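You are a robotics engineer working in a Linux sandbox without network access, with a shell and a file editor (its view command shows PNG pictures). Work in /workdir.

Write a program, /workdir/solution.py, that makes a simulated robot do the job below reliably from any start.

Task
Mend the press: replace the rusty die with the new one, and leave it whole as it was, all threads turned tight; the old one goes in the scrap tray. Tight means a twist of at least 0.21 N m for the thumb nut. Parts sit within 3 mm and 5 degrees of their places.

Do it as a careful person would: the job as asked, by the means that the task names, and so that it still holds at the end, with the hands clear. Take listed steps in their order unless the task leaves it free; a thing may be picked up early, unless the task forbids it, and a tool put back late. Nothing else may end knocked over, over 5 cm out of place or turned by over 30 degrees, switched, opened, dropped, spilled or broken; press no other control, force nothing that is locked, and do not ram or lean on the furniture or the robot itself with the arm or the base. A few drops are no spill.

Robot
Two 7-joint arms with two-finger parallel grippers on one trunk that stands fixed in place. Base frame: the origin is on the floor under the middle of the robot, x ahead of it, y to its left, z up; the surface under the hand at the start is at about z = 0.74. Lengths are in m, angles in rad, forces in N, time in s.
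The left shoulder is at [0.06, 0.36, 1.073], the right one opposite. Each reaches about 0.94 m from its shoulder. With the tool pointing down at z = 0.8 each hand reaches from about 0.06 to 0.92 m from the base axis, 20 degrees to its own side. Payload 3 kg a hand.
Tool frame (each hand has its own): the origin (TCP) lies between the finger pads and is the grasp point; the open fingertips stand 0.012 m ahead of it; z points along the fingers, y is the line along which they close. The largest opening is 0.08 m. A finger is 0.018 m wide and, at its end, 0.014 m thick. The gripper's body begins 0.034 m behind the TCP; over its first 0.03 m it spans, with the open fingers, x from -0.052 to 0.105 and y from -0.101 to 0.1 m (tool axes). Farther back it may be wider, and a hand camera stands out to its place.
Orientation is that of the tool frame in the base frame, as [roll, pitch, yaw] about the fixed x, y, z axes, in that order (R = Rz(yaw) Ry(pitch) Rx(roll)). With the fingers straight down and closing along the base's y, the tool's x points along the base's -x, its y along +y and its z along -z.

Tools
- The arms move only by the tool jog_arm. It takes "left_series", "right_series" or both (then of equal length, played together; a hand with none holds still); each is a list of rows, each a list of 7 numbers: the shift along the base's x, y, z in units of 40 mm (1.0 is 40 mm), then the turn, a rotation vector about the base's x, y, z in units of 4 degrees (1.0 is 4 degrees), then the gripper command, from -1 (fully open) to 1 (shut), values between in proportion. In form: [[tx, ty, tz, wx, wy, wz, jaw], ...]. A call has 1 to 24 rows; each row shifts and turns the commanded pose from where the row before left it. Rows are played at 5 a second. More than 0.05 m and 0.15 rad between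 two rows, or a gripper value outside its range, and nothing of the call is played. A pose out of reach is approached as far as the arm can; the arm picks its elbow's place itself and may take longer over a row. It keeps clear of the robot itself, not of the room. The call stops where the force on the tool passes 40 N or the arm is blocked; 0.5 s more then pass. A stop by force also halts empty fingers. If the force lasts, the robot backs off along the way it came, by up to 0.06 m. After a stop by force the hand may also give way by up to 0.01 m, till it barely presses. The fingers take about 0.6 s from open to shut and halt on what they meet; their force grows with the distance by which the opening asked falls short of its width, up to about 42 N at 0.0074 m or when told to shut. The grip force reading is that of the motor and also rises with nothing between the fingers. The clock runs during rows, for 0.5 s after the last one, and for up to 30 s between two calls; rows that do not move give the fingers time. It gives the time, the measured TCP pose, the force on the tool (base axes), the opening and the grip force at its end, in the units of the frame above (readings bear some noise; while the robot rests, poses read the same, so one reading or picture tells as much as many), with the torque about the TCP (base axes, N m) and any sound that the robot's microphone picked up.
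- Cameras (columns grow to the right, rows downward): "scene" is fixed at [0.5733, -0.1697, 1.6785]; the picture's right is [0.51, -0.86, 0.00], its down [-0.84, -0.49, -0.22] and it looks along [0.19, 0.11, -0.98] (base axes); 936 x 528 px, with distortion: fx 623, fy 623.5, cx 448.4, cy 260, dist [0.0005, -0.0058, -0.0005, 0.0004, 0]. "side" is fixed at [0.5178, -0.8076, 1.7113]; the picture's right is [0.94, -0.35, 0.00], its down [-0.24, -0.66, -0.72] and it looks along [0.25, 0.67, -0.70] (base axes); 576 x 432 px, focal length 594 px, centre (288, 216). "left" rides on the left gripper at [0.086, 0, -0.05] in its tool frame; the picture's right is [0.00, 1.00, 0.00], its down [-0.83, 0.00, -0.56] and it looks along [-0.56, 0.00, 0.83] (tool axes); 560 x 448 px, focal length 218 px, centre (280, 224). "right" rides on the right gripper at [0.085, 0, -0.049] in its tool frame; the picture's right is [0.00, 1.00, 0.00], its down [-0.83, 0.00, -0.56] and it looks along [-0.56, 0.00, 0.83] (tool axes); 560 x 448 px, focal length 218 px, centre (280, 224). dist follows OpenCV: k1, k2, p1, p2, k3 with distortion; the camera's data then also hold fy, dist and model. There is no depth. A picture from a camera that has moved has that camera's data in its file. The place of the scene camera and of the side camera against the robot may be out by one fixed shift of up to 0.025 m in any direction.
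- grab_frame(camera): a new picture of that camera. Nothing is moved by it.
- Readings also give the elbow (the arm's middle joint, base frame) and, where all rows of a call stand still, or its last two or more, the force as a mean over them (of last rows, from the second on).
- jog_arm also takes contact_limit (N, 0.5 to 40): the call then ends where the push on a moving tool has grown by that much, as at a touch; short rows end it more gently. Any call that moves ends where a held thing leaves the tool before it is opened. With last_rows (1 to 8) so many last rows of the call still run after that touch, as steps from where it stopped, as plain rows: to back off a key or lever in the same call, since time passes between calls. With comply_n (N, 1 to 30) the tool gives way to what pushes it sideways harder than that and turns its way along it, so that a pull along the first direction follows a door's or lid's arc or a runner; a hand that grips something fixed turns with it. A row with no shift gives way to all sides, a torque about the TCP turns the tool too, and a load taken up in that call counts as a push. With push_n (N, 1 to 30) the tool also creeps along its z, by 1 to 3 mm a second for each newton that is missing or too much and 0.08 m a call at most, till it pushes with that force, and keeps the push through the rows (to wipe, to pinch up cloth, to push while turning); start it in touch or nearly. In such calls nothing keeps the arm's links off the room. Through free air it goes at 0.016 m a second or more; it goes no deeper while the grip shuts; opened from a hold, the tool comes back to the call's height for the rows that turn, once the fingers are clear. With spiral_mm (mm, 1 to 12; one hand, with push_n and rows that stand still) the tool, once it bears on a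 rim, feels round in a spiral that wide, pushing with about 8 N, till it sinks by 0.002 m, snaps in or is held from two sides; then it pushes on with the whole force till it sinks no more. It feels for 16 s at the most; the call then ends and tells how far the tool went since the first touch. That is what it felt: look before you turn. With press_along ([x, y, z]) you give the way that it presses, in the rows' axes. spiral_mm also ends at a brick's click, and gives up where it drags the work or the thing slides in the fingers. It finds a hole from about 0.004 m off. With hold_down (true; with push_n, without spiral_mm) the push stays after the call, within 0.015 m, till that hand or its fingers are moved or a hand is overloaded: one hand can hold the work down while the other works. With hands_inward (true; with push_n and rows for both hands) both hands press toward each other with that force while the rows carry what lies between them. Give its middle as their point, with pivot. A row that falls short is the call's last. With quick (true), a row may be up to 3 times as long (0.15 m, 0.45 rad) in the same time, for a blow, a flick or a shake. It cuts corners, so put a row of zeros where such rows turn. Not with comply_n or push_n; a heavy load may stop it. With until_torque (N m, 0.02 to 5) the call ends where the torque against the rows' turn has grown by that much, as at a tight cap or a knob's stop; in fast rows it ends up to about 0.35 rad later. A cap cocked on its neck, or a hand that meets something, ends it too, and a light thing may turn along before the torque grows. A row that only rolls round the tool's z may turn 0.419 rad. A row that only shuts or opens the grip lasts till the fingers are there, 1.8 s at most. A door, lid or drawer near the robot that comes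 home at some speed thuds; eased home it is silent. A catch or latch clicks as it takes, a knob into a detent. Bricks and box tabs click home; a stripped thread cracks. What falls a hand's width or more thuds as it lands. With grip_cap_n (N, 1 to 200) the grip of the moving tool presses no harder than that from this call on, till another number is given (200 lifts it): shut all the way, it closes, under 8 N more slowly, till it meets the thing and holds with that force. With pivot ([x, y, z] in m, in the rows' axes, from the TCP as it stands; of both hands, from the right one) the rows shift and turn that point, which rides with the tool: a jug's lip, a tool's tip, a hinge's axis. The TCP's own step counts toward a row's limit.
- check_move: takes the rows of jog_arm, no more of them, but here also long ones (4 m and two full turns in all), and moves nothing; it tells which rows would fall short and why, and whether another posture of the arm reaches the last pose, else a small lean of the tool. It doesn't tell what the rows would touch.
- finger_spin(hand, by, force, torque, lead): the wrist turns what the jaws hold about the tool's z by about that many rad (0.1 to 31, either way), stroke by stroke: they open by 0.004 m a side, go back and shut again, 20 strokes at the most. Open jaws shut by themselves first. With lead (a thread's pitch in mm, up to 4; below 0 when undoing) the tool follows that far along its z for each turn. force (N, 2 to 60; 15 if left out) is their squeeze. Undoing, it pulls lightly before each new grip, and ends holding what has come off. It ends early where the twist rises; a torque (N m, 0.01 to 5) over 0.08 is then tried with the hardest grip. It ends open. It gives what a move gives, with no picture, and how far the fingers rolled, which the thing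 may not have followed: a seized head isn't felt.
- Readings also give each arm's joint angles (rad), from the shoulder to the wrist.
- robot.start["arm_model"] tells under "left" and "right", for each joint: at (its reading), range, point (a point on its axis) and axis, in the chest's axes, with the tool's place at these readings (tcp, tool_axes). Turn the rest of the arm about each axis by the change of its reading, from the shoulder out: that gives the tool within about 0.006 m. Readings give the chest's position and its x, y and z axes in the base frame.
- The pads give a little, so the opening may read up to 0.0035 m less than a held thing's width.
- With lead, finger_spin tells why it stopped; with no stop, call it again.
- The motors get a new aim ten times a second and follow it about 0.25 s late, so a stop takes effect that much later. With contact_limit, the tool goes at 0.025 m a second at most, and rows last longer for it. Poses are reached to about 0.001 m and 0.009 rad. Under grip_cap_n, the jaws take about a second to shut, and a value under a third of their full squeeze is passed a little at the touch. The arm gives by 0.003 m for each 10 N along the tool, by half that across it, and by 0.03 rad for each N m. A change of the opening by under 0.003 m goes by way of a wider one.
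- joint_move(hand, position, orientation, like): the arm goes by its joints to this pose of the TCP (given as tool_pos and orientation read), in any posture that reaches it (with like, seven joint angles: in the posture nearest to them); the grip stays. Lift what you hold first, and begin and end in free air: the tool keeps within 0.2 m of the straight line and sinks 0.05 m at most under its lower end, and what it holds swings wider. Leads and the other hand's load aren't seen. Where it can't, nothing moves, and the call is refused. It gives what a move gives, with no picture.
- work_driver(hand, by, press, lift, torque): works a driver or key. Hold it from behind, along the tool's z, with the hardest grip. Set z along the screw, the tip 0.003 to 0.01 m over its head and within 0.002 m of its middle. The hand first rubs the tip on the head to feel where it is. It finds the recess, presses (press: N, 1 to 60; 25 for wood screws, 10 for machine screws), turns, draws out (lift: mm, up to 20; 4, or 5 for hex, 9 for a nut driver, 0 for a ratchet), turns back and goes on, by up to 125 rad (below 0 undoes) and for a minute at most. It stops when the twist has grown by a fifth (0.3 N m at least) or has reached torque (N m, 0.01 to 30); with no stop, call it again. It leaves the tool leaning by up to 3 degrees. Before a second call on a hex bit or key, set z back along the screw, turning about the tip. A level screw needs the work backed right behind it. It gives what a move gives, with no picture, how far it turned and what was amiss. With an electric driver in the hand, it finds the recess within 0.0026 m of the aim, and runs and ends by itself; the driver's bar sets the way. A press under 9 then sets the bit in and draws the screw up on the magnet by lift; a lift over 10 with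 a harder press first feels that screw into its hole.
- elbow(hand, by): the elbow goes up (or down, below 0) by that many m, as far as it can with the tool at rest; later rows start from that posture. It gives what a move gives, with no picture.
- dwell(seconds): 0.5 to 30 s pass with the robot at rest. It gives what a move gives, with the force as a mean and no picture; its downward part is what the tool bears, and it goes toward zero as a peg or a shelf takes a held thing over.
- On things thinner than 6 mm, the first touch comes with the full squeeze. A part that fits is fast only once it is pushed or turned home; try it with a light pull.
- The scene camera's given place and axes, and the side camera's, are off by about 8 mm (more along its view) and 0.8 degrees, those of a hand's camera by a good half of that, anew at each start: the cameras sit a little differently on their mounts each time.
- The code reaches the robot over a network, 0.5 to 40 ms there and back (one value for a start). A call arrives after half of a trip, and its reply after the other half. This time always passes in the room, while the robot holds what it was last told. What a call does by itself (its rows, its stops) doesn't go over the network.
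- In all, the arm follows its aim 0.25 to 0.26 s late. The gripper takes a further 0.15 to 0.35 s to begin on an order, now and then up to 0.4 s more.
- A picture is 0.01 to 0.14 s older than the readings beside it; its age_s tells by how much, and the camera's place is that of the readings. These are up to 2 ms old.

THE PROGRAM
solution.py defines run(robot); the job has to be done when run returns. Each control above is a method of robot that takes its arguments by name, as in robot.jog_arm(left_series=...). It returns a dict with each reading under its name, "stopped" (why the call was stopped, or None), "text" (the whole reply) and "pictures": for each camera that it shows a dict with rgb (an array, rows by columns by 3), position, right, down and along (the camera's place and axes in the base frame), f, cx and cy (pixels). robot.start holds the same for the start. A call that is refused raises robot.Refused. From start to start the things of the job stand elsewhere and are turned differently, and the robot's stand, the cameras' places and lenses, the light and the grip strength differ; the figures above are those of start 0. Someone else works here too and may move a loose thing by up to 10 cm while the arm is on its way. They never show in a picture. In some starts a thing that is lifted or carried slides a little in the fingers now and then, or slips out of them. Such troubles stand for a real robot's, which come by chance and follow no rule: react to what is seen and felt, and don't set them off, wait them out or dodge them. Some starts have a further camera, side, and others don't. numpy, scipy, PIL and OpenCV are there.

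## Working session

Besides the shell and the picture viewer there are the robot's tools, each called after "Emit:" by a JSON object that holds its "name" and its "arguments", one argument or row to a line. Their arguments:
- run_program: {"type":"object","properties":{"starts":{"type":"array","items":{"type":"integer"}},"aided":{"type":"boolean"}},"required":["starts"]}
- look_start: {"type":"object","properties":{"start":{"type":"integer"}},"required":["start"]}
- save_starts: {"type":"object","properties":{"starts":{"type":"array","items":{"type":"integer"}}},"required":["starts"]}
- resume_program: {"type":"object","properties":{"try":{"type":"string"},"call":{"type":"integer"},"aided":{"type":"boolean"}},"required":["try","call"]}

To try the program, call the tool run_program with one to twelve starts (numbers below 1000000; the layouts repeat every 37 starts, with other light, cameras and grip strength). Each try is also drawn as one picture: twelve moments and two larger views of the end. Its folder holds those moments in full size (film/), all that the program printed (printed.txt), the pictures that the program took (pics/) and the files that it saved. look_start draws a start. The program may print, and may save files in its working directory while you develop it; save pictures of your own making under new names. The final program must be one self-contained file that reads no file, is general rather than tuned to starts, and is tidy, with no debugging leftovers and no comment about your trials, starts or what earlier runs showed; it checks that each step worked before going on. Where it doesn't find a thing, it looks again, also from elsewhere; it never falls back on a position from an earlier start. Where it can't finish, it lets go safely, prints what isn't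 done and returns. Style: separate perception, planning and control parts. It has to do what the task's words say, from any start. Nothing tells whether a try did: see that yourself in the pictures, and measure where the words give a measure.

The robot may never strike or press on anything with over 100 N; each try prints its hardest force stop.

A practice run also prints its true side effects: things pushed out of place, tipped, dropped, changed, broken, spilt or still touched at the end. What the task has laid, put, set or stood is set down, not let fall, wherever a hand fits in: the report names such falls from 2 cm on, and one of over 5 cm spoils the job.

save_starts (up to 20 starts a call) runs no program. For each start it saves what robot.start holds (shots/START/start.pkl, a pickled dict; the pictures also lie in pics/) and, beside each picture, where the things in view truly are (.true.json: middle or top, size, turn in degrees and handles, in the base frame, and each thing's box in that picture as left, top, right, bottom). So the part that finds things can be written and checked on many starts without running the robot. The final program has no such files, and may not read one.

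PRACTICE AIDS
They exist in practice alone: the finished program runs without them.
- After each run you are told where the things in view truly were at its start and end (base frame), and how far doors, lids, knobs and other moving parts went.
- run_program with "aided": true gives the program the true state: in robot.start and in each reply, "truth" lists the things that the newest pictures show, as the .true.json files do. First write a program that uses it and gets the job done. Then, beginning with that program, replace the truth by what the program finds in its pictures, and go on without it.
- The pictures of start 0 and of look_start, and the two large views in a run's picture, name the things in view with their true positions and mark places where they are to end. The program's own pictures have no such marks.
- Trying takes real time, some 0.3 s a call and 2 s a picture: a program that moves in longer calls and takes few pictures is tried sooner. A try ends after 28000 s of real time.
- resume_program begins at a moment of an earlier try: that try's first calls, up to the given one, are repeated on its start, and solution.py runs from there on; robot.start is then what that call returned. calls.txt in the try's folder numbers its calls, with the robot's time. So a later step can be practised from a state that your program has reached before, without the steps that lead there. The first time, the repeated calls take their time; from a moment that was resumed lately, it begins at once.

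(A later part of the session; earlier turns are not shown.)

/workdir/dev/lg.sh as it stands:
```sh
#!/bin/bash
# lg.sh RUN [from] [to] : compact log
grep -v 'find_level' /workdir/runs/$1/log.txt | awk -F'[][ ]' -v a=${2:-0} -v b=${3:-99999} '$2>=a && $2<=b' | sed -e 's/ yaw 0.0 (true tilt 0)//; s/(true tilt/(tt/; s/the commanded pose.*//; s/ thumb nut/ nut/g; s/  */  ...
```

Emit:
{"name": "run_program", "arguments": {
  "starts": [111,114,117,120,122,124,127,130,133,136,139,142],
  "aided": true
}}

```text
start 111: the program ran to its end; ended at 811 s after 448 calls; force stops 0; side effects: none; picture: runs/034_start111/film.png
truly, at the start (base frame, m): new die middle [0.838, -0.217, 0.758], turned -125.0 degrees; punch bridge middle [0.768, -0.115, 0.807], turned -90.0 degrees; thumb nut middle [0.768, -0.057, 0.815], turned -90.0 degrees; thumb nut middle [0.768, -0.173, 0.815], turned -90.0 degrees; rusty die middle [0.768, -0.115, 0.765], turned -90.0 degrees; former scrap top [0.828, 0.155, 0.744], turned -90.0 degrees; kitting block middle [0.818, -0.365, 0.749], turned -90.0 degrees; scrap tray middle [0.828, 0.155, 0.756], turned -90.0 degrees
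truly, at the end (base frame, m): new die middle [0.768, -0.115, 0.765], turned -91.0 degrees; punch bridge middle [0.768, -0.115, 0.807], turned -90.0 degrees; thumb nut middle [0.768, -0.057, 0.815], turned -55.0 degrees; thumb nut middle [0.768, -0.173, 0.815], turned 107.0 degrees; rusty die middle [0.827, 0.154, 0.757], turned -130.0 degrees; former scrap top [0.828, 0.155, 0.744], turned -90.0 degrees; kitting block middle [0.818, -0.365, 0.749], turned -90.0 degrees
Trouble: the right thumb nut slipped out of the fingers.
Trouble: the right thumb nut slipped out of the fingers.
Trouble: the right thumb nut slipped out of the fingers.
Trouble: the right thumb nut slipped out of the fingers.
Done: the new die is in, both nuts are tight, and the rusty die is in the scrap tray.

start 114: the program ran to its end; ended at 1007 s after 539 calls; force stops 0; side effects: none; picture: runs/034_start114/film.png
truly, at the start (base frame, m): new die middle [0.726, -0.265, 0.753], turned -34.0 degrees; punch bridge middle [0.768, -0.115, 0.807], turned -90.0 degrees; thumb nut middle [0.768, -0.057, 0.815], turned -90.0 degrees; thumb nut middle [0.768, -0.173, 0.815], turned -90.0 degrees; rusty die middle [0.768, -0.115, 0.765], turned -90.0 degrees; former scrap top [0.828, 0.155, 0.744], turned -90.0 degrees; scrap tray middle [0.828, 0.155, 0.756], turned -90.0 degrees; kitting block middle [0.818, -0.365, 0.749], turned -90.0 degrees
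truly, at the end (base frame, m): new die middle [0.768, -0.115, 0.765], turned -90.0 degrees; punch bridge middle [0.768, -0.115, 0.807], turned -90.0 degrees; thumb nut middle [0.768, -0.057, 0.815], turned -143.0 degrees; thumb nut middle [0.768, -0.173, 0.815], turned 167.0 degrees; rusty die middle [0.827, 0.155, 0.757], turned -90.0 degrees; former scrap top [0.828, 0.155, 0.744], turned -90.0 degrees; kitting block middle [0.818, -0.365, 0.749], turned -90.0 degrees
Trouble: the left thumb nut slipped out of the fingers.
Trouble: the right thumb nut slipped out of the fingers.
Trouble: the right thumb nut slipped out of the fingers.
Trouble: the right thumb nut slipped out of the fingers.
Trouble: the right thumb nut slipped out of the fingers.
Trouble: the left thumb nut lay where no hand could take it.
Done: the new die is in, both nuts are tight, and the rusty die is in the scrap tray.

start 117: the program ran to its end; ended at 786 s after 426 calls; force stops 0; side effects: none; picture: runs/034_start117/film.png
truly, at the start (base frame, m): new die middle [0.876, -0.146, 0.753], turned 53.0 degrees; punch bridge middle [0.768, -0.115, 0.807], turned -90.0 degrees; thumb nut middle [0.768, -0.057, 0.815], turned -90.0 degrees; thumb nut middle [0.768, -0.173, 0.815], turned -90.0 degrees; rusty die middle [0.768, -0.115, 0.765], turned -90.0 degrees; former scrap top [0.828, 0.155, 0.744], turned -90.0 degrees; kitting block middle [0.818, -0.365, 0.749], turned -90.0 degrees; scrap tray middle [0.828, 0.155, 0.756], turned -90.0 degrees
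truly, at the end (base frame, m): new die middle [0.768, -0.115, 0.765], turned 90.0 degrees; punch bridge middle [0.768, -0.115, 0.807], turned -90.0 degrees; thumb nut middle [0.768, -0.057, 0.815], turned -47.0 degrees; thumb nut middle [0.768, -0.173, 0.815], turned -40.0 degrees; rusty die middle [0.819, 0.156, 0.757], turned -96.0 degrees; former scrap top [0.828, 0.155, 0.744], turned -90.0 degrees; kitting block middle [0.818, -0.365, 0.749], turned -90.0 degrees
Trouble: the right thumb nut slipped out of the fingers.
Trouble: the left thumb nut slipped out of the fingers.
Trouble: the rusty die slipped out of the fingers.
Trouble: the right thumb nut slipped out of the fingers.
Trouble: the right thumb nut slipped out of the fingers.
Done: the new die is in, both nuts are tight, and the rusty die is in the scrap tray.

start 120: the program ran to its end; ended at 888 s after 502 calls; force stops 0; side effects: none; picture: runs/034_start120/film.png
truly, at the start (base frame, m): new die middle [0.671, -0.03, 0.753], turned -122.0 degrees; punch bridge middle [0.768, 0.035, 0.807], turned -90.0 degrees; thumb nut middle [0.768, 0.093, 0.815], turned -90.0 degrees; thumb nut middle [0.768, -0.023, 0.815], turned -90.0 degrees; rusty die middle [0.768, 0.035, 0.765], turned -90.0 degrees; former scrap top [0.828, 0.305, 0.744], turned -90.0 degrees; kitting block middle [0.818, -0.215, 0.749], turned -90.0 degrees; scrap tray middle [0.828, 0.305, 0.756], turned -90.0 degrees
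truly, at the end (base frame, m): new die middle [0.768, 0.035, 0.765], turned 91.0 degrees; punch bridge middle [0.768, 0.035, 0.807], turned -90.0 degrees; thumb nut middle [0.768, 0.093, 0.815], turned -39.0 degrees; thumb nut middle [0.768, -0.023, 0.815], turned -74.0 degrees; rusty die middle [0.83, 0.306, 0.757], turned -90.0 degrees; former scrap top [0.828, 0.305, 0.744], turned -90.0 degrees; scrap tray middle [0.828, 0.305, 0.756], turned -90.0 degrees
Trouble: the right thumb nut slipped out of the fingers.
Trouble: the left thumb nut slipped out of the fingers.
Trouble: the left thumb nut slipped out of the fingers.
Trouble: the left thumb nut slipped out of the fingers.
Trouble: the left thumb nut slipped out of the fingers.
Trouble: the left thumb nut slipped out of the fingers.
Done: the new die is in, both nuts are tight, and the rusty die is in the scrap tray.

start 122: the program ran to its end; ended at 870 s after 466 calls; force stops 1, the hardest at 40 N; side effects: none; picture: runs/034_start122/film.png
truly, at the start (base frame, m): new die middle [0.746, -0.08, 0.753], turned -129.0 degrees; punch bridge middle [0.768, 0.085, 0.807], turned -90.0 degrees; thumb nut middle [0.768, 0.143, 0.815], turned -90.0 degrees; thumb nut middle [0.768, 0.027, 0.815], turned -90.0 degrees; rusty die middle [0.768, 0.085, 0.765], turned -90.0 degrees; former scrap top [0.828, 0.355, 0.744], turned -90.0 degrees; kitting block middle [0.818, -0.165, 0.749], turned -90.0 degrees
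truly, at the end (base frame, m): new die middle [0.768, 0.085, 0.765], turned -90.0 degrees; punch bridge middle [0.768, 0.085, 0.807], turned -90.0 degrees; thumb nut middle [0.768, 0.143, 0.815], turned 166.0 degrees; thumb nut middle [0.768, 0.027, 0.815], turned -16.0 degrees; rusty die middle [0.828, 0.354, 0.757], turned -90.0 degrees; former scrap top [0.828, 0.355, 0.744], turned -90.0 degrees; scrap tray middle [0.828, 0.355, 0.756], turned -90.0 degrees
Trouble: the right thumb nut slipped out of the fingers.
Trouble: the right thumb nut slipped out of the fingers.
Trouble: the left thumb nut slipped out of the fingers.
Trouble: the new die slipped out of the fingers.
Trouble: the right thumb nut slipped out of the fingers.
Trouble: the right thumb nut slipped out of the fingers.
Trouble: the left thumb nut slipped out of the fingers.
Done: the new die is in, both nuts are tight, and the rusty die is in the scrap tray.

start 124: the program ran to its end; ended at 360 s after 143 calls; force stops 0; side effects: none; picture: runs/034_start124/film.png
truly, at the start (base frame, m): new die middle [0.859, -0.068, 0.753], turned -164.0 degrees; punch bridge middle [0.768, 0.035, 0.807], turned -90.0 degrees; thumb nut middle [0.768, 0.093, 0.815], turned -90.0 degrees; thumb nut middle [0.768, -0.023, 0.815], turned -90.0 degrees; rusty die middle [0.768, 0.035, 0.765], turned -90.0 degrees; former scrap top [0.828, 0.305, 0.744], turned -90.0 degrees; kitting block middle [0.818, -0.215, 0.749], turned -90.0 degrees
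truly, at the end (base frame, m): new die middle [0.859, -0.068, 0.753], turned -164.0 degrees; punch bridge middle [0.768, 0.035, 0.807], turned -90.0 degrees; thumb nut middle [0.768, 0.093, 0.815], turned -90.0 degrees; thumb nut middle [0.987, -0.672, 0.754], turned -49.0 degrees; rusty die middle [0.768, 0.035, 0.765], turned -90.0 degrees; former scrap top [0.828, 0.305, 0.744], turned -90.0 degrees; scrap tray middle [0.828, 0.305, 0.756], turned -90.0 degrees
Trouble: the right thumb nut slipped out of the fingers.
Stopped: the right thumb nut is not to be seen. Not done: take the right thumb nut off; take the left thumb nut off; take the bridge off; put the rusty die in the scrap tray; fit the new die; put the bridge back; screw the right thumb nut on tight; screw the left thumb nut on tight.

start 127: the program ran to its end; ended at 808 s after 442 calls; force stops 0; side effects: none; picture: runs/034_start127/film.png
truly, at the start (base frame, m): new die middle [0.773, -0.344, 0.753], turned -4.0 degrees; punch bridge middle [0.768, -0.015, 0.807], turned -90.0 degrees; thumb nut middle [0.768, 0.043, 0.815], turned -90.0 degrees; thumb nut middle [0.768, -0.073, 0.815], turned -90.0 degrees; rusty die middle [0.768, -0.015, 0.765], turned -90.0 degrees; former scrap top [0.828, 0.255, 0.744], turned -90.0 degrees; kitting block middle [0.818, -0.265, 0.749], turned -90.0 degrees; scrap tray middle [0.828, 0.255, 0.756], turned -90.0 degrees
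truly, at the end (base frame, m): new die middle [0.768, -0.015, 0.765], turned 90.0 degrees; punch bridge middle [0.768, -0.015, 0.807], turned -90.0 degrees; thumb nut middle [0.768, 0.043, 0.815], turned -11.0 degrees; thumb nut middle [0.768, -0.073, 0.815], turned -54.0 degrees; rusty die middle [0.827, 0.257, 0.757], turned -89.0 degrees; former scrap top [0.828, 0.255, 0.744], turned -90.0 degrees
Trouble: the left thumb nut slipped out of the fingers.
Trouble: the left thumb nut slipped out of the fingers.
Done: the new die is in, both nuts are tight, and the rusty die is in the scrap tray.

start 130: the program ran to its end; ended at 785 s after 445 calls; force stops 0; side effects: none; picture: runs/034_start130/film.png
truly, at the start (base frame, m): new die middle [0.699, -0.208, 0.753], turned -165.0 degrees; punch bridge middle [0.768, -0.015, 0.807], turned -90.0 degrees; thumb nut middle [0.768, 0.043, 0.815], turned -90.0 degrees; thumb nut middle [0.768, -0.073, 0.815], turned -90.0 degrees; rusty die middle [0.768, -0.015, 0.765], turned -90.0 degrees; former scrap top [0.828, 0.255, 0.744], turned -90.0 degrees; kitting block middle [0.818, -0.265, 0.749], turned -90.0 degrees; scrap tray middle [0.828, 0.255, 0.756], turned -90.0 degrees
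truly, at the end (base frame, m): new die middle [0.768, -0.015, 0.765], turned -90.0 degrees; punch bridge middle [0.768, -0.015, 0.807], turned -90.0 degrees; thumb nut middle [0.768, 0.043, 0.815], turned -80.0 degrees; thumb nut middle [0.768, -0.073, 0.815], turned -155.0 degrees; rusty die middle [0.828, 0.255, 0.757], turned -90.0 degrees; former scrap top [0.828, 0.255, 0.744], turned -90.0 degrees
Trouble: the right thumb nut slipped out of the fingers.
Trouble: the right thumb nut slipped out of the fingers.
Trouble: the right thumb nut slipped out of the fingers.
Trouble: the right thumb nut slipped out of the fingers.
Done: the new die is in, both nuts are tight, and the rusty die is in the scrap tray.

start 133: the program ran to its end; ended at 763 s after 416 calls; force stops 0; side effects: none; picture: runs/034_start133/film.png
truly, at the start (base frame, m): new die middle [0.9, -0.315, 0.753], turned -160.0 degrees; punch bridge middle [0.768, -0.015, 0.807], turned -90.0 degrees; thumb nut middle [0.768, 0.043, 0.815], turned -90.0 degrees; thumb nut middle [0.768, -0.073, 0.815], turned -90.0 degrees; rusty die middle [0.768, -0.015, 0.765], turned -90.0 degrees; former scrap top [0.828, 0.255, 0.744], turned -90.0 degrees; kitting block middle [0.818, -0.265, 0.749], turned -90.0 degrees; scrap tray middle [0.828, 0.255, 0.756], turned -90.0 degrees
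truly, at the end (base frame, m): new die middle [0.768, -0.015, 0.765], turned -90.0 degrees; punch bridge middle [0.768, -0.015, 0.807], turned -90.0 degrees; thumb nut middle [0.768, 0.043, 0.815], turned -165.0 degrees; thumb nut middle [0.768, -0.073, 0.815], turned -10.0 degrees; rusty die middle [0.828, 0.255, 0.757], turned -90.0 degrees; former scrap top [0.828, 0.255, 0.744], turned -90.0 degrees
Trouble: the right thumb nut slipped out of the fingers.
Trouble: the left thumb nut slipped out of the fingers.
Trouble: the left thumb nut slipped out of the fingers.
Done: the new die is in, both nuts are tight, and the rusty die is in the scrap tray.

start 136: the program ran to its end; ended at 791 s after 436 calls; force stops 0; side effects: none; picture: runs/034_start136/film.png
truly, at the start (base frame, m): new die middle [0.851, 0.02, 0.753], turned -92.0 degrees; punch bridge middle [0.768, -0.015, 0.807], turned -90.0 degrees; thumb nut middle [0.768, 0.043, 0.815], turned -90.0 degrees; thumb nut middle [0.768, -0.073, 0.815], turned -90.0 degrees; rusty die middle [0.768, -0.015, 0.765], turned -90.0 degrees; former scrap top [0.828, 0.255, 0.744], turned -90.0 degrees; scrap tray middle [0.828, 0.255, 0.756], turned -90.0 degrees; kitting block middle [0.818, -0.265, 0.749], turned -90.0 degrees
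truly, at the end (base frame, m): new die middle [0.768, -0.016, 0.765], turned -90.0 degrees; punch bridge middle [0.768, -0.016, 0.807], turned -90.0 degrees; thumb nut middle [0.768, 0.043, 0.815], turned -4.0 degrees; thumb nut middle [0.768, -0.073, 0.815], turned 25.0 degrees; rusty die middle [0.826, 0.255, 0.757], turned -90.0 degrees; former scrap top [0.828, 0.255, 0.744], turned -90.0 degrees
Trouble: the right thumb nut slipped out of the fingers.
Trouble: the right thumb nut slipped out of the fingers.
Trouble: the left thumb nut is not where it was.
Done: the new die is in, both nuts are tight, and the rusty die is in the scrap tray.

start 139: the program ran to its end; ended at 529 s after 233 calls; force stops 0; side effects: former nut0 on the floor; picture: runs/034_start139/film.png
truly, at the start (base frame, m): new die middle [0.878, -0.184, 0.753], turned 57.0 degrees; punch bridge middle [0.768, -0.015, 0.807], turned -90.0 degrees; thumb nut middle [0.768, 0.043, 0.815], turned -90.0 degrees; thumb nut middle [0.768, -0.073, 0.815], turned -90.0 degrees; rusty die middle [0.768, -0.015, 0.765], turned -90.0 degrees; former scrap top [0.828, 0.255, 0.744], turned -90.0 degrees; scrap tray middle [0.828, 0.255, 0.756], turned -90.0 degrees; kitting block middle [0.818, -0.265, 0.749], turned -90.0 degrees
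truly, at the end (base frame, m): new die middle [0.878, -0.184, 0.753], turned 57.0 degrees; punch bridge middle [0.708, -0.3, 0.773], turned -90.0 degrees; thumb nut middle [0.715, -0.152, 0.747], turned -63.0 degrees; rusty die middle [0.632, 0.054, 0.753], turned -90.0 degrees; former scrap top [0.828, 0.255, 0.744], turned -90.0 degrees
Trouble: the right thumb nut slipped out of the fingers.
Trouble: the left thumb nut slipped out of the fingers.
Trouble: the rusty die is not where it was.
Stopped: the rusty die is not to be seen. Not done: put the rusty die in the scrap tray; fit the new die; put the bridge back; screw the right thumb nut on tight; screw the left thumb nut on tight.

start 142: the program ran to its end; ended at 744 s after 311 calls; force stops 0; side effects: none; picture: runs/034_start142/film.png
truly, at the start (base frame, m): new die middle [0.837, -0.037, 0.76], turned -35.0 degrees; punch bridge middle [0.768, -0.115, 0.807], turned -90.0 degrees; thumb nut middle [0.768, -0.057, 0.815], turned -90.0 degrees; thumb nut middle [0.768, -0.173, 0.815], turned -90.0 degrees; rusty die middle [0.768, -0.115, 0.765], turned -90.0 degrees; former scrap top [0.828, 0.155, 0.744], turned -90.0 degrees; kitting block middle [0.818, -0.365, 0.749], turned -90.0 degrees
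truly, at the end (base frame, m): new die middle [0.837, -0.037, 0.76], turned -35.0 degrees; punch bridge middle [0.709, -0.43, 0.773], turned -90.0 degrees; thumb nut middle [0.712, 0.041, 0.747], turned -51.0 degrees; thumb nut middle [0.699, -0.289, 0.747], turned -33.0 degrees; rusty die middle [0.656, -0.092, 0.753], turned -176.0 degrees; former scrap top [0.828, 0.155, 0.744], turned -90.0 degrees; kitting block middle [0.818, -0.365, 0.749], turned -90.0 degrees
Trouble: the left thumb nut slipped out of the fingers.
Trouble: the left thumb nut slipped out of the fingers.
Trouble: the left thumb nut slipped out of the fingers.
Trouble: the left thumb nut slipped out of the fingers.
Trouble: the rusty die slipped out of the fingers.
Stopped: the rusty die is not to be seen. Not done: put the rusty die in the scrap tray; fit the new die; put the bridge back; screw the right thumb nut on tight; screw the left thumb nut on tight.
```

```bash
cd /workdir && dev/lg.sh 034_start139 165 240 | cut -c1-190 | head -24; echo; dev/lg.sh 034_start142 225 320 | cut -c1-190 | head -24
```

```text
[169 355s] best_placing bridge [0.7079 -0.3001 0.777 ] att [0. 0. -270.] tilt 0 yaw 0 
[171 360s] find_held bridge 0.58 d [-0. -0.8 -0.5] ang 0.0 [0.71 -0.2991 0.8046] yaw -0.2 tilt 0.4 ERR [0. -0.1 0.6] yaw -0.2 (tt 0) (1.4s)
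[175 365s] ===== scrap [] real 469
[182 375s] best_placing None 
[182 375s] best_placing None 
[182 375s] best_placing rusty die [0.6779 -0.024 0.765 ] att [0. -0. 90.] tilt 0 yaw -0 
[184 377s] find_held rusty die 0.60 d [0. -0.8 -1. ] ang 0.0 [0.6791 -0.0195 0.7854] yaw -0.1 tilt 0.1 ERR [0.1 -0.5 0.4] yaw -0.1 (tt 0) 
[191 391s] confirm rusty die 0.00 gap 1.3 mm 2.3 deg [0.6787 -0.0193 0.7533] yaw 2.2 tilt 0.0 ERR [46.7 -73.3 0.3] yaw 2.2 (tt 0)
[191 391s] PRINT Trouble: the rusty die is not where it was.
[197 404s] recognise rusty die [195, 197] 0.66/0.45 [0.6319 0.0544 0.7533] yaw -0.1 tilt 0.0 ERR [-0.1 0.4 0.3] yaw -0.1 (tt 0) (23.1s)
[204 424s] recognise rusty die [200, 202, 204] (8.3s)
[212 444s] recognise rusty die [206, 209, 211] (21.9s)
[220 473s] recognise rusty die [214, 217, 219] (30.5s)
[228 499s] recognise rusty die [222, 225, 227] 0.41/0.71 [0.6314 0.0598 0.7598] yaw 0.1 tilt 90.0 ERR [-0.6 5.8 6.8] yaw 0.1 (tt 0) (17.5s)
[232 520s] recognise rusty die [230, 232] (4.9s)
[232 520s] PRINT Stopped: the rusty die is not to be seen. Not done: put the rusty die in the scrap tray; fit the new die; put the bridge back; screw the right nut on tight; screw the left n
[233 529s] END real 698

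[231 508s] confirm rusty die 0.61 gap 0.9 mm 0.1 deg [0.6782 -0.1012 0.7539] yaw -39.8 tilt 0.0 ERR [0.2 -0.2 0.9] yaw 0.2 (tt 0)
[236 515s] best_placing rusty die [0.8288 0.1589 0.7705] att [-0. 0. -110.] tilt 0 yaw -20 
[237 515s] NOTE jog_arm {} stopped in row 7 (left hand): the held thing left the tool; 
[238 518s] PRINT Trouble: the rusty die slipped out of the fingers.
[245 533s] recognise rusty die [243, 245] 0.28/0.22 [0.8646 0.0942 0.7579] yaw 5.7 tilt 0.0 ERR [208.6 186.2 4.9] yaw -88.3 (tt 90) (4.9s)
[252 553s] recognise rusty die [248, 250, 252] (14.5s)
[260 578s] recognise rusty die [254, 257, 259] 0.64/0.62 [0.6558 -0.092 0.7534] yaw 93.8 tilt 90.0 ERR [-0.2 -0. 0.4] yaw -0.2 (tt 90) ; 0.35/0.34 [0.7919 0.0825 0.7579] yaw -89.6 tilt 0.0 E
[264 600s] recognise rusty die [262, 264] (8.4s)
[269 615s] recognise rusty die [267, 269] 0.29/0.27 [0.8023 0.0868 0.7574] yaw -90.6 tilt 90.0 ERR [146.3 178.8 4.4] yaw -4.6 (tt 90) (5.7s)
[275 628s] recognise rusty die [271, 273, 275] 0.13/0.15 [0.7702 0.1833 0.7588] yaw -1.2 tilt 21.0 ERR [114.2 275.3 5.8] yaw 84.8 (tt 90) (8.2s)
[283 649s] recognise rusty die [277, 280, 282] 0.67/0.63 [0.6559 -0.0919 0.7534] yaw 93.5 tilt 90.0 ERR [-0.1 0.1 0.4] yaw -0.5 (tt 90) ; 0.24/0.23 [0.7957 0.0828 0.7579] yaw 127.4 tilt 180.
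[287 672s] recognise rusty die [285, 287] 0.33/0.45 [0.6565 -0.094 0.7554] yaw 94.2 tilt 99.6 ERR [0.5 -2. 2.4] yaw 0.2 (tt 90) (8.5s)
[293 683s] recognise rusty die [289, 291, 293] (9.5s)
[298 701s] recognise rusty die [296, 298] 0.13/0.12 [0.7883 0.0949 0.7644] yaw -45.6 tilt 90.0 ERR [132.3 186.9 11.4] yaw 40.4 (tt 90) (5.3s)
[306 716s] recognise rusty die [300, 303, 305] 0.61/0.59 [0.6559 -0.0922 0.7534] yaw -86.4 tilt 90.0 ERR [-0.1 -0.2 0.4] yaw -0.4 (tt 90) (13.8s)
[310 736s] recognise rusty die [308, 310] (4.3s)
[310 736s] PRINT Stopped: the rusty die is not to be seen. Not done: put the rusty die in the scrap tray; fit the new die; put the bridge back; screw the right nut on tight; screw the left n
[311 744s] END real 843
```

```bash
cd /workdir && ls && wc -l src/*.py && cat src/c_search.py
```

```text
__pycache__
build.sh
dev
ev
pics
runs
shots
solution.py
src
start0
view
   351 src/a_geometry.py
   249 src/b_vision.py
   319 src/c_search.py
   362 src/d_planning.py
   174 src/e_control.py
   595 src/f_job.py
  2050 total


def yawed(rest, step, span=360):
    return Rotation.from_euler('z', np.arange(-span / 2, span / 2, step)[:, None], degrees=True).as_matrix() @ rest


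def all_pairs(places, rotations):
    return np.repeat(places, len(rotations), 0), np.tile(rotations, (len(places), 1, 1))


def leaders(scores, places, rotations, count, near=0.008):
    """The indices of the best poses, leaving out those that are close to a better one."""
    order = np.argsort(-scores)[:5000]
    picks = []
    while len(order) and len(picks) < count:
        picks.append(order[0])
        alike = np.abs((rotations[order] * rotations[order[0]]).sum(1)).min(1) > 0.95
        order = order[~alike | (np.linalg.norm(places[order] - places[order[0]], axis=1) > near)]
    return picks


def find_level(shape, views, places, rotations, grain, ways=ON_A_PLANE):
    """The best match of a large shape that stands level at one of these places, turned in one of these ways."""
    places, rotations = all_pairs(places, rotations)
    picks = leaders(rough_scores(shape, places, rotations, views, grain), places, rotations, 4, 3 * grain)
    poses = [refine(shape, Pose(places[k], rotations[k]), views, ways, (7, 6, 4, 4, 3, 3, 2, 2, 1.5, 1.5, 1.5))
             for k in picks]
    return best_of(Match(pose, agreement(shape, pose, views)) for pose in poses)


def tinted(view, places, test, radius):
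    """Those places round which most of the picture passes the colour test."""
    size = max(3, int(2 * radius * view.focal[0] / np.linalg.norm(places.mean(0) - view.eye.p)))
    share = cv2.blur(test(*np.moveaxis(view.rgb, -1, 0)).astype(np.float32), (size, size))
    return places[(share[view.cells(view.project(places)[0])] > 0.55) & view.sees(places)]


def is_dark(red, green, blue):
    return red + green + blue < 320


def is_red(red, green, blue):
    return red > 1.35 * green + 5


def calibrate(sightings, press):
    """From the press as each view shows it: the true pose of the press, and how each camera sits on its mount."""
    cameras = sorted({camera for camera, _, _ in sightings})
    on_hand, fixed = np.repeat([0.005, 0.01, 0.0007], 3), np.repeat([0.02, 0.015, 0.0007], 3)
    slack = np.concatenate([on_hand if camera in ('left', 'right') else fixed for camera in cameras])
    seen = []
    for camera, view, pose in sightings:
        points, pixels, _ = view.outline(WHOLE_PRESS, pose)
        seen.append((camera, view, pose.inward(points[::12]), pixels[::12]))

    def unpack(values):
        mounts = [Mount(Pose().nudged(off[:6]), off[6:]) for off in values[4:].reshape(-1, 9)]
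        return press.nudged(np.r_[values[:3], 0, 0, values[3]]), dict(zip(cameras, mounts))

    def misfit(values):
        pose, mounts = unpack(values)
        errors = [values[4:] / slack]
        for camera, view, points, pixels in seen:
            local = mounts[camera].correct(view.reported).inward(pose.outward(points))
            errors.append((local[:, :2] / local[:, 2:] * view.focal + view.centre - pixels).ravel())
        return np.concatenate(errors)

    solution = least_squares(misfit, np.zeros(4 + len(slack)), x_scale=0.01)
    return *unpack(solution.x), np.sqrt(np.mean(solution.fun[len(slack):] ** 2))


def measure(views, rough):
    """The pose of the press and the cameras' mounts from named views of it, or None if these do not agree."""
    places = rough.p + grid(*[spaced(-0.04, 0.04, 0.005)] * 2, [-0.008, 0, 0.008])
    matches = [find_level(WHOLE_PRESS, [view], places, yawed(rough.R, 2, 10), 0.004, ALL_WAYS) for _, view in views]
    for _ in range(3):
        sightings = [(*named, match.pose) for named, match in zip(views, matches) if match.score > GOOD_MATCH]
        if not sightings:
            return None
        press, mounts, misfit = calibrate(sightings, rough)
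        for camera, view in views:
            view.eye = mounts.get(camera, Mount()).correct(view.reported)
        poses = [refine(WHOLE_PRESS, press, [view]) for _, view in views]
        matches = [Match(pose, agreement(WHOLE_PRESS, pose, [view])) for pose, (_, view) in zip(poses, views)]
    fewest = min(sum(camera == side for camera, _, _ in sightings) for side in ('left', 'right'))
    return (press, mounts) if fewest >= 3 and misfit < 1.0 else None


class Relief:
    """The heights of the bench and of the known things on it, within a box of places."""
    STEP = 0.002

    def __init__(self, things, surface, places):
        self.holds, self.level = surface.holds, surface.level
        self.corner = places[:, :2].min(0) - 0.1
        axes = [np.arange(low, high, self.STEP) for low, high in zip(self.corner, places[:, :2].max(0) + 0.1)]
        sky = grid(*axes, [self.level + 1.0])
        heights = np.full(len(sky), self.level)
        for thing in things:
            near = np.flatnonzero(np.abs(sky[:, :2] - thing.pose.p[:2]).max(1) < 0.12)
            for solid in thing.shape.solids:
                enter, leave = solid.span(thing.pose.inward(sky[near]), -UP @ thing.pose.R + 1e-9, 0.0005)
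                heights[near] = np.maximum(heights[near], (enter < leave) * (self.level + 1.0005 - enter))
        self.heights = ndimage.minimum_filter(heights.reshape(len(axes[0]), -1), 2)

    def lower(self, shape, places, rotations):
        """The places at which the shape, let down from above, first touches."""
        hull = shape.surface(0.013).astype(np.float32)
        places = np.array(places)
        for start in range(0, len(places), BATCH):
            batch = slice(start, start + BATCH)
            offsets = hull @ rotations[batch].transpose(0, 2, 1).astype(np.float32)
            cells = (offsets[..., :2] + (places[batch, None, :2] - self.corner).astype(np.float32)) / self.STEP + 0.5
            cells = np.clip(cells.astype(np.int32), 0, np.array(self.heights.shape) - 1)
            places[batch, 2] = (self.heights[cells[..., 0], cells[..., 1]] - offsets[..., 2]).max(1)
        return places


def busyness(places, views, radius, on_things):
    """The share of unexplained edges round each place, on the bare bench only or also on the known things."""
    total, voters = np.zeros(len(places)), np.full(len(places), 0.3)
    for view in views:
        distance = np.linalg.norm(places.mean(0) - view.eye.p)
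        edges = np.linalg.norm(view.direction_field(distance, 0.003), axis=-1) > 0.45
        edges &= on_things | ~ndimage.binary_dilation(np.isfinite(view.depth), iterations=3)
        size = max(3, int(2 * radius * view.focal[0] / distance))
        share = cv2.blur(edges.astype(np.float32), (size, size))[view.cells(view.project(places)[0])]
        seen = view.sees(places, 0.05 if on_things else 0.01)
        total, voters = total + seen * np.log(share + 0.02), voters + seen
    return np.exp((total + 0.3 * np.log(0.02)) / voters)


def looks_rusty(shape, pose, views):
    """Whether the faces that a shape in this pose shows are red-brown."""
    points, red = pose.outward(0.8 * shape.surface(0.006)), []
    for view in views:
        colours = view.rgb[view.cells(view.project(points[view.sees(points, 0.0)])[0])]
        red += list(is_red(*colours.T))
    return len(red) > 0 and np.mean(red) > 0.4


def home_in(shape, places, rotations, views, relief, wobble, population, count):
    """The best poses on the relief among those given and ever finer variations of them, turned by about the wobble."""
    random = np.random.default_rng(0)
    for spread, kept in ((1.0, 20), (0.6, 20), (0.35, 10), (0.2, 5), (0.0, 1)):
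        places = relief.lower(shape, places, rotations)
        scores = rough_scores(shape, places, rotations, views, max(0.0015, 0.003 * spread)) - ~relief.holds(places)
        picks = leaders(scores, places, rotations, kept * count, 0.002 + 0.004 * spread)
        if spread:
            picks = np.resize(picks, population)
            turns = Rotation.from_rotvec(random.normal(0, spread, (population, 3)) * wobble, degrees=True)
            places = places[picks] + random.normal(0, 0.004 * spread, (population, 3))
            rotations = turns.as_matrix() @ rotations[picks]
    return [Pose(places[k], rotations[k]) for k in picks]


def plausibility(shape, pose, others, level):
    """How likely a shape is to lean in this pose: touching one of the other things, and sunk into nothing."""
    points = pose.outward(shape.surface(0.003))
    gap = min(thing.shape.distance(thing.pose.inward(points)).min() for thing in others)
    return 0.5 if min(gap, points[:, 2].min() - level) < -0.003 else 0.95 if gap < 0.002 else 0.85


def ways_to_lie(part):
    """For each side on which a part can lie, the rotations to try."""
    step = 6 if part.shape is BRIDGE else 12
    upright_span = step if part.shape is NUT else 180
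    return [yawed(rest, step, 360 if abs(rest[2, 2]) < 1 else upright_span) for rest in part.rests]


def peaks(places, scores, count, taken=()):
    """The places taken and so many more with the highest scores, all well apart."""
    picks = list(taken)
    for _ in range(count):
        free = np.all([np.linalg.norm(places - pick, axis=1) > 0.025 for pick in picks] + [scores > 0.05], 0)
        picks += [places[free][scores[free].argmax()]] if free.any() else []
    return picks


def likely_places(part, places, views, relief, count):
    """A few places at which the views show anything new on the bench, and a few with something like the part."""
    picks = peaks(places, busyness(places, views, 0.02, False), count)
    places = places[busyness(places, views, 0.022, True) > 0.1][::3 if part.shape is BRIDGE else 1]
    if len(places):
        places, rotations = all_pairs(places, np.vstack(ways_to_lie(part)))
        scores = rough_scores(part.shape, relief.lower(part.shape, places, rotations), rotations, views, 0.003)
        picks = peaks(places, scores, count, picks)
    return picks


def lying_matches(part, place, views, relief):
    """Matches of a part that lies on one of its sides close to a place."""
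    shape, far = part.shape, 0.028 if part.shape is BRIDGE else 0.012
    places = place + grid(*[spaced(-far, far, 0.004)] * 2, [0])
    poses = [pose for rotations in ways_to_lie(part)
             for pose in home_in(shape, *all_pairs(places, rotations), views, relief, [0, 0, 6], 600, 2)]
    matches = [rated(shape, refine(shape, pose, views, ON_A_PLANE), views) for pose in poses]
    for twin in [best_of(matches).pose @ twin for twin in part.twins]:
        pose = Pose(relief.lower(shape, [twin.p], twin.R[None])[0], twin.R)
        matches.append(rated(shape, refine(shape, pose, views, ON_A_PLANE), views))
    return matches


def leaning_matches(part, starts, views, relief, others):
    """Matches of a part that leans in some way, sought round these poses; they count for less than lying ones."""
    shape = part.shape
    starts = np.array([pose.p for pose in starts]), np.array([pose.R for pose in starts])
    poses = home_in(shape, *starts, views, relief, [20, 20, 15], 12000 if shape is DIE else 5000, 8)
    matches = [rated(shape, refine(shape, pose, views), views) for pose in poses]
    matches += [rated(shape, refine(shape, best_of(matches).pose @ twin, views), views) for twin in part.twins]
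    return [Match(match.pose, match.score * plausibility(shape, match.pose, others, relief.level)) for match in matches]


def recognise(part, views, others, surface, places, seats=(), count=1):
    """The best matches of a part that lies or leans at one of these places, or is in one of the seats."""
    if not surface.holds(places).any():
        return []
    for view in views:
        view.cover(others)
        surface.discount_clutter(view)
    shape, relief = part.shape, Relief(others, surface, places)
    groups = [lying_matches(part, place, views, relief)
              for place in likely_places(part, places[surface.holds(places)], views, relief, count + 1)]
    if seats:
        groups.append([rated(shape, refine(shape, seat, views, ALL_WAYS[:, :3]), views) for seat in seats])
    matches = [match for group in groups for match in group]
    for rank, group in enumerate(groups):
        if rank == 0 or best_of(group).score > 0.7 * best_of(matches).score:
            matches += leaning_matches(part, [match.pose for match in group], views, relief, others)
    matches = sorted((match for match in matches if surface.holds(match.pose.p)), key=lambda match: -match.score)
    best = []
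    for match in matches:
        if (all(np.linalg.norm(match.pose.p - other.pose.p) > 0.03 for other in best)
                and (shape is not DIE or part.rusty == looks_rusty(DIE, match.pose, views))):
            gaps = [(other.score, *part.gap(other.pose, match.pose)) for other in matches]
            match.rival = max([score for score, distance, angle in gaps if distance < 0.03 and angle > 25], default=0.0)
            best.append(match)
    return best[:count]


def find_held(part, view, held):
    """The pose of a held part in the tool frame, sought round the one believed; it can slide along the pads."""
    tool = view.hand.pose
    view.cover([])
    slides = grid(spaced(-0.014, 0.014, 0.002), [-0.001, 0, 0.001], spaced(-0.006, 0.016, 0.002))
    pitches = Rotation.from_euler('y', spaced(-40, 40, 4)[:, None], degrees=True).as_matrix()
    places, rotations = all_pairs(tool.outward(held.p + slides), tool.R @ pitches @ held.R)
    scores = rough_scores(part.shape, places, rotations, [view], 0.0015)
    scores -= 0.1 * np.linalg.norm(rotations - tool.R @ held.R, axis=(1, 2))
    ways = np.kron(np.eye(2), tool.R)[:, [0, 1, 2, 4]]
    starts = [tool @ held] + [Pose(places[k], rotations[k]) for k in leaders(scores, places, rotations, 8, 0.003)]
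    matches = [rated(part.shape, refine(part.shape, start, [view], ways), [view]) for start in starts]
    best = matches[0] if matches[0].score > 0.93 * best_of(matches).score else best_of(matches)
    found = part.like(tool.inverse() @ best.pose, held.R)
    shift, pitch = found.p - held.p, Rotation.from_matrix(found.R @ held.R.T).as_rotvec(degrees=True)[1]
    sight = held.p - tool.inward(view.eye.p)
    sight /= np.linalg.norm(sight)
    # One picture tells depth and pitch only roughly: within that doubt, take the part to have slid straight down.
    depth = np.clip(shift[0] / sight[0], -0.0025, 0.0025)
    return Match(Pose(found.p - sight * depth, turn('y', shrunk(pitch, 1.5)) @ held.R), best.score)


class Surface:
    """Which parts of the bench top are bare, and where tall clutter stands, from views of all of it."""
    STEP = 0.005
    X, Y = np.arange(0.4, 1.2, STEP), np.arange(-0.7, 0.7, STEP)

    def __init__(self, views, press, things):
        self.level = press.p[2]
        places = grid(self.X, self.Y, [self.level])
        pictured, bare, known = np.any([self.read(view, places, press, things) for view in views], 0)
        known = ndimage.binary_dilation(known, iterations=3)
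        on_bench = np.cumsum(bare, 0) > 0
        tall = ndimage.binary_opening(on_bench & pictured & ~bare & ~known, np.ones((11, 11)))
        inside = ndimage.distance_transform_edt(tall).ravel() * self.STEP
        rim = (inside > 0) & (inside < 0.11)
        self.clutter = places[rim] + np.outer(2.2 * inside[rim], UP)
        self.room = ndimage.distance_transform_edt(bare | known) * self.STEP
        self.inland = ndimage.distance_transform_edt(on_bench) * self.STEP
        self.plain = np.pad((on_bench & ~tall)[1:-1, 1:-1], 1)
        self.open = ndimage.binary_erosion(on_bench, iterations=3) & ~ndimage.binary_erosion(tall, iterations=3)

    def read(self, view, places, press, things):
        """Which places a view shows, which of them as smooth bench top, and which are behind known things."""
        view.cover(things)
        cells = view.cells(view.project(places)[0])
        pictured = view.sees(places)
        known = ~pictured & view.sees(places, 0.03)
        smooth = view.slopes[..., :2].sum(-1) < 1.7 * view.faint
        regions = ndimage.label(ndimage.binary_erosion(smooth))[0][cells] * pictured
        ring = (np.linalg.norm(places - press.p, axis=1) < 0.2) & (regions > 0)
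        bare = np.zeros(len(places), bool)
        if ring.any():
            bare = regions == np.bincount(regions[ring]).argmax()
            ratio = np.log((view.rgb[cells] + 1) / np.median(view.rgb[cells][bare & ring] + 1, 0))
            bare &= (np.ptp(ratio, axis=1) < 0.15) & (np.abs(ratio.mean(1)) < 0.45)
        return np.reshape([pictured, bare, known], (3, len(self.X), -1))

    def cells(self, points):
        cells = np.round((points[..., :2] - [self.X[0], self.Y[0]]) / self.STEP).astype(int)
        return tuple(np.moveaxis(np.clip(cells, 0, np.array(self.room.shape) - 1), -1, 0))

    def discount_clutter(self, view):
        """Makes the edges that a view shows on clutter or off the bench count for less."""
        rays = view.rays((0, 0), view.size) @ view.eye.R.T
        places = view.eye.p + rays * (self.level - view.eye.p[2]) / np.minimum(rays[..., 2:], -1e-6)
        view.trust[~self.plain[self.cells(places)]] = 0.5

    def room_at(self, points):
        """How far the bench is bare round these points."""
        return self.room[self.cells(points)]

    def inland_at(self, points):
        """How far these points are from the edge of the bench."""
        return self.inland[self.cells(points)]

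    def holds(self, places):
        """Which of these places are on the bench and outside the clutter."""
        return self.open[self.cells(places)]
```

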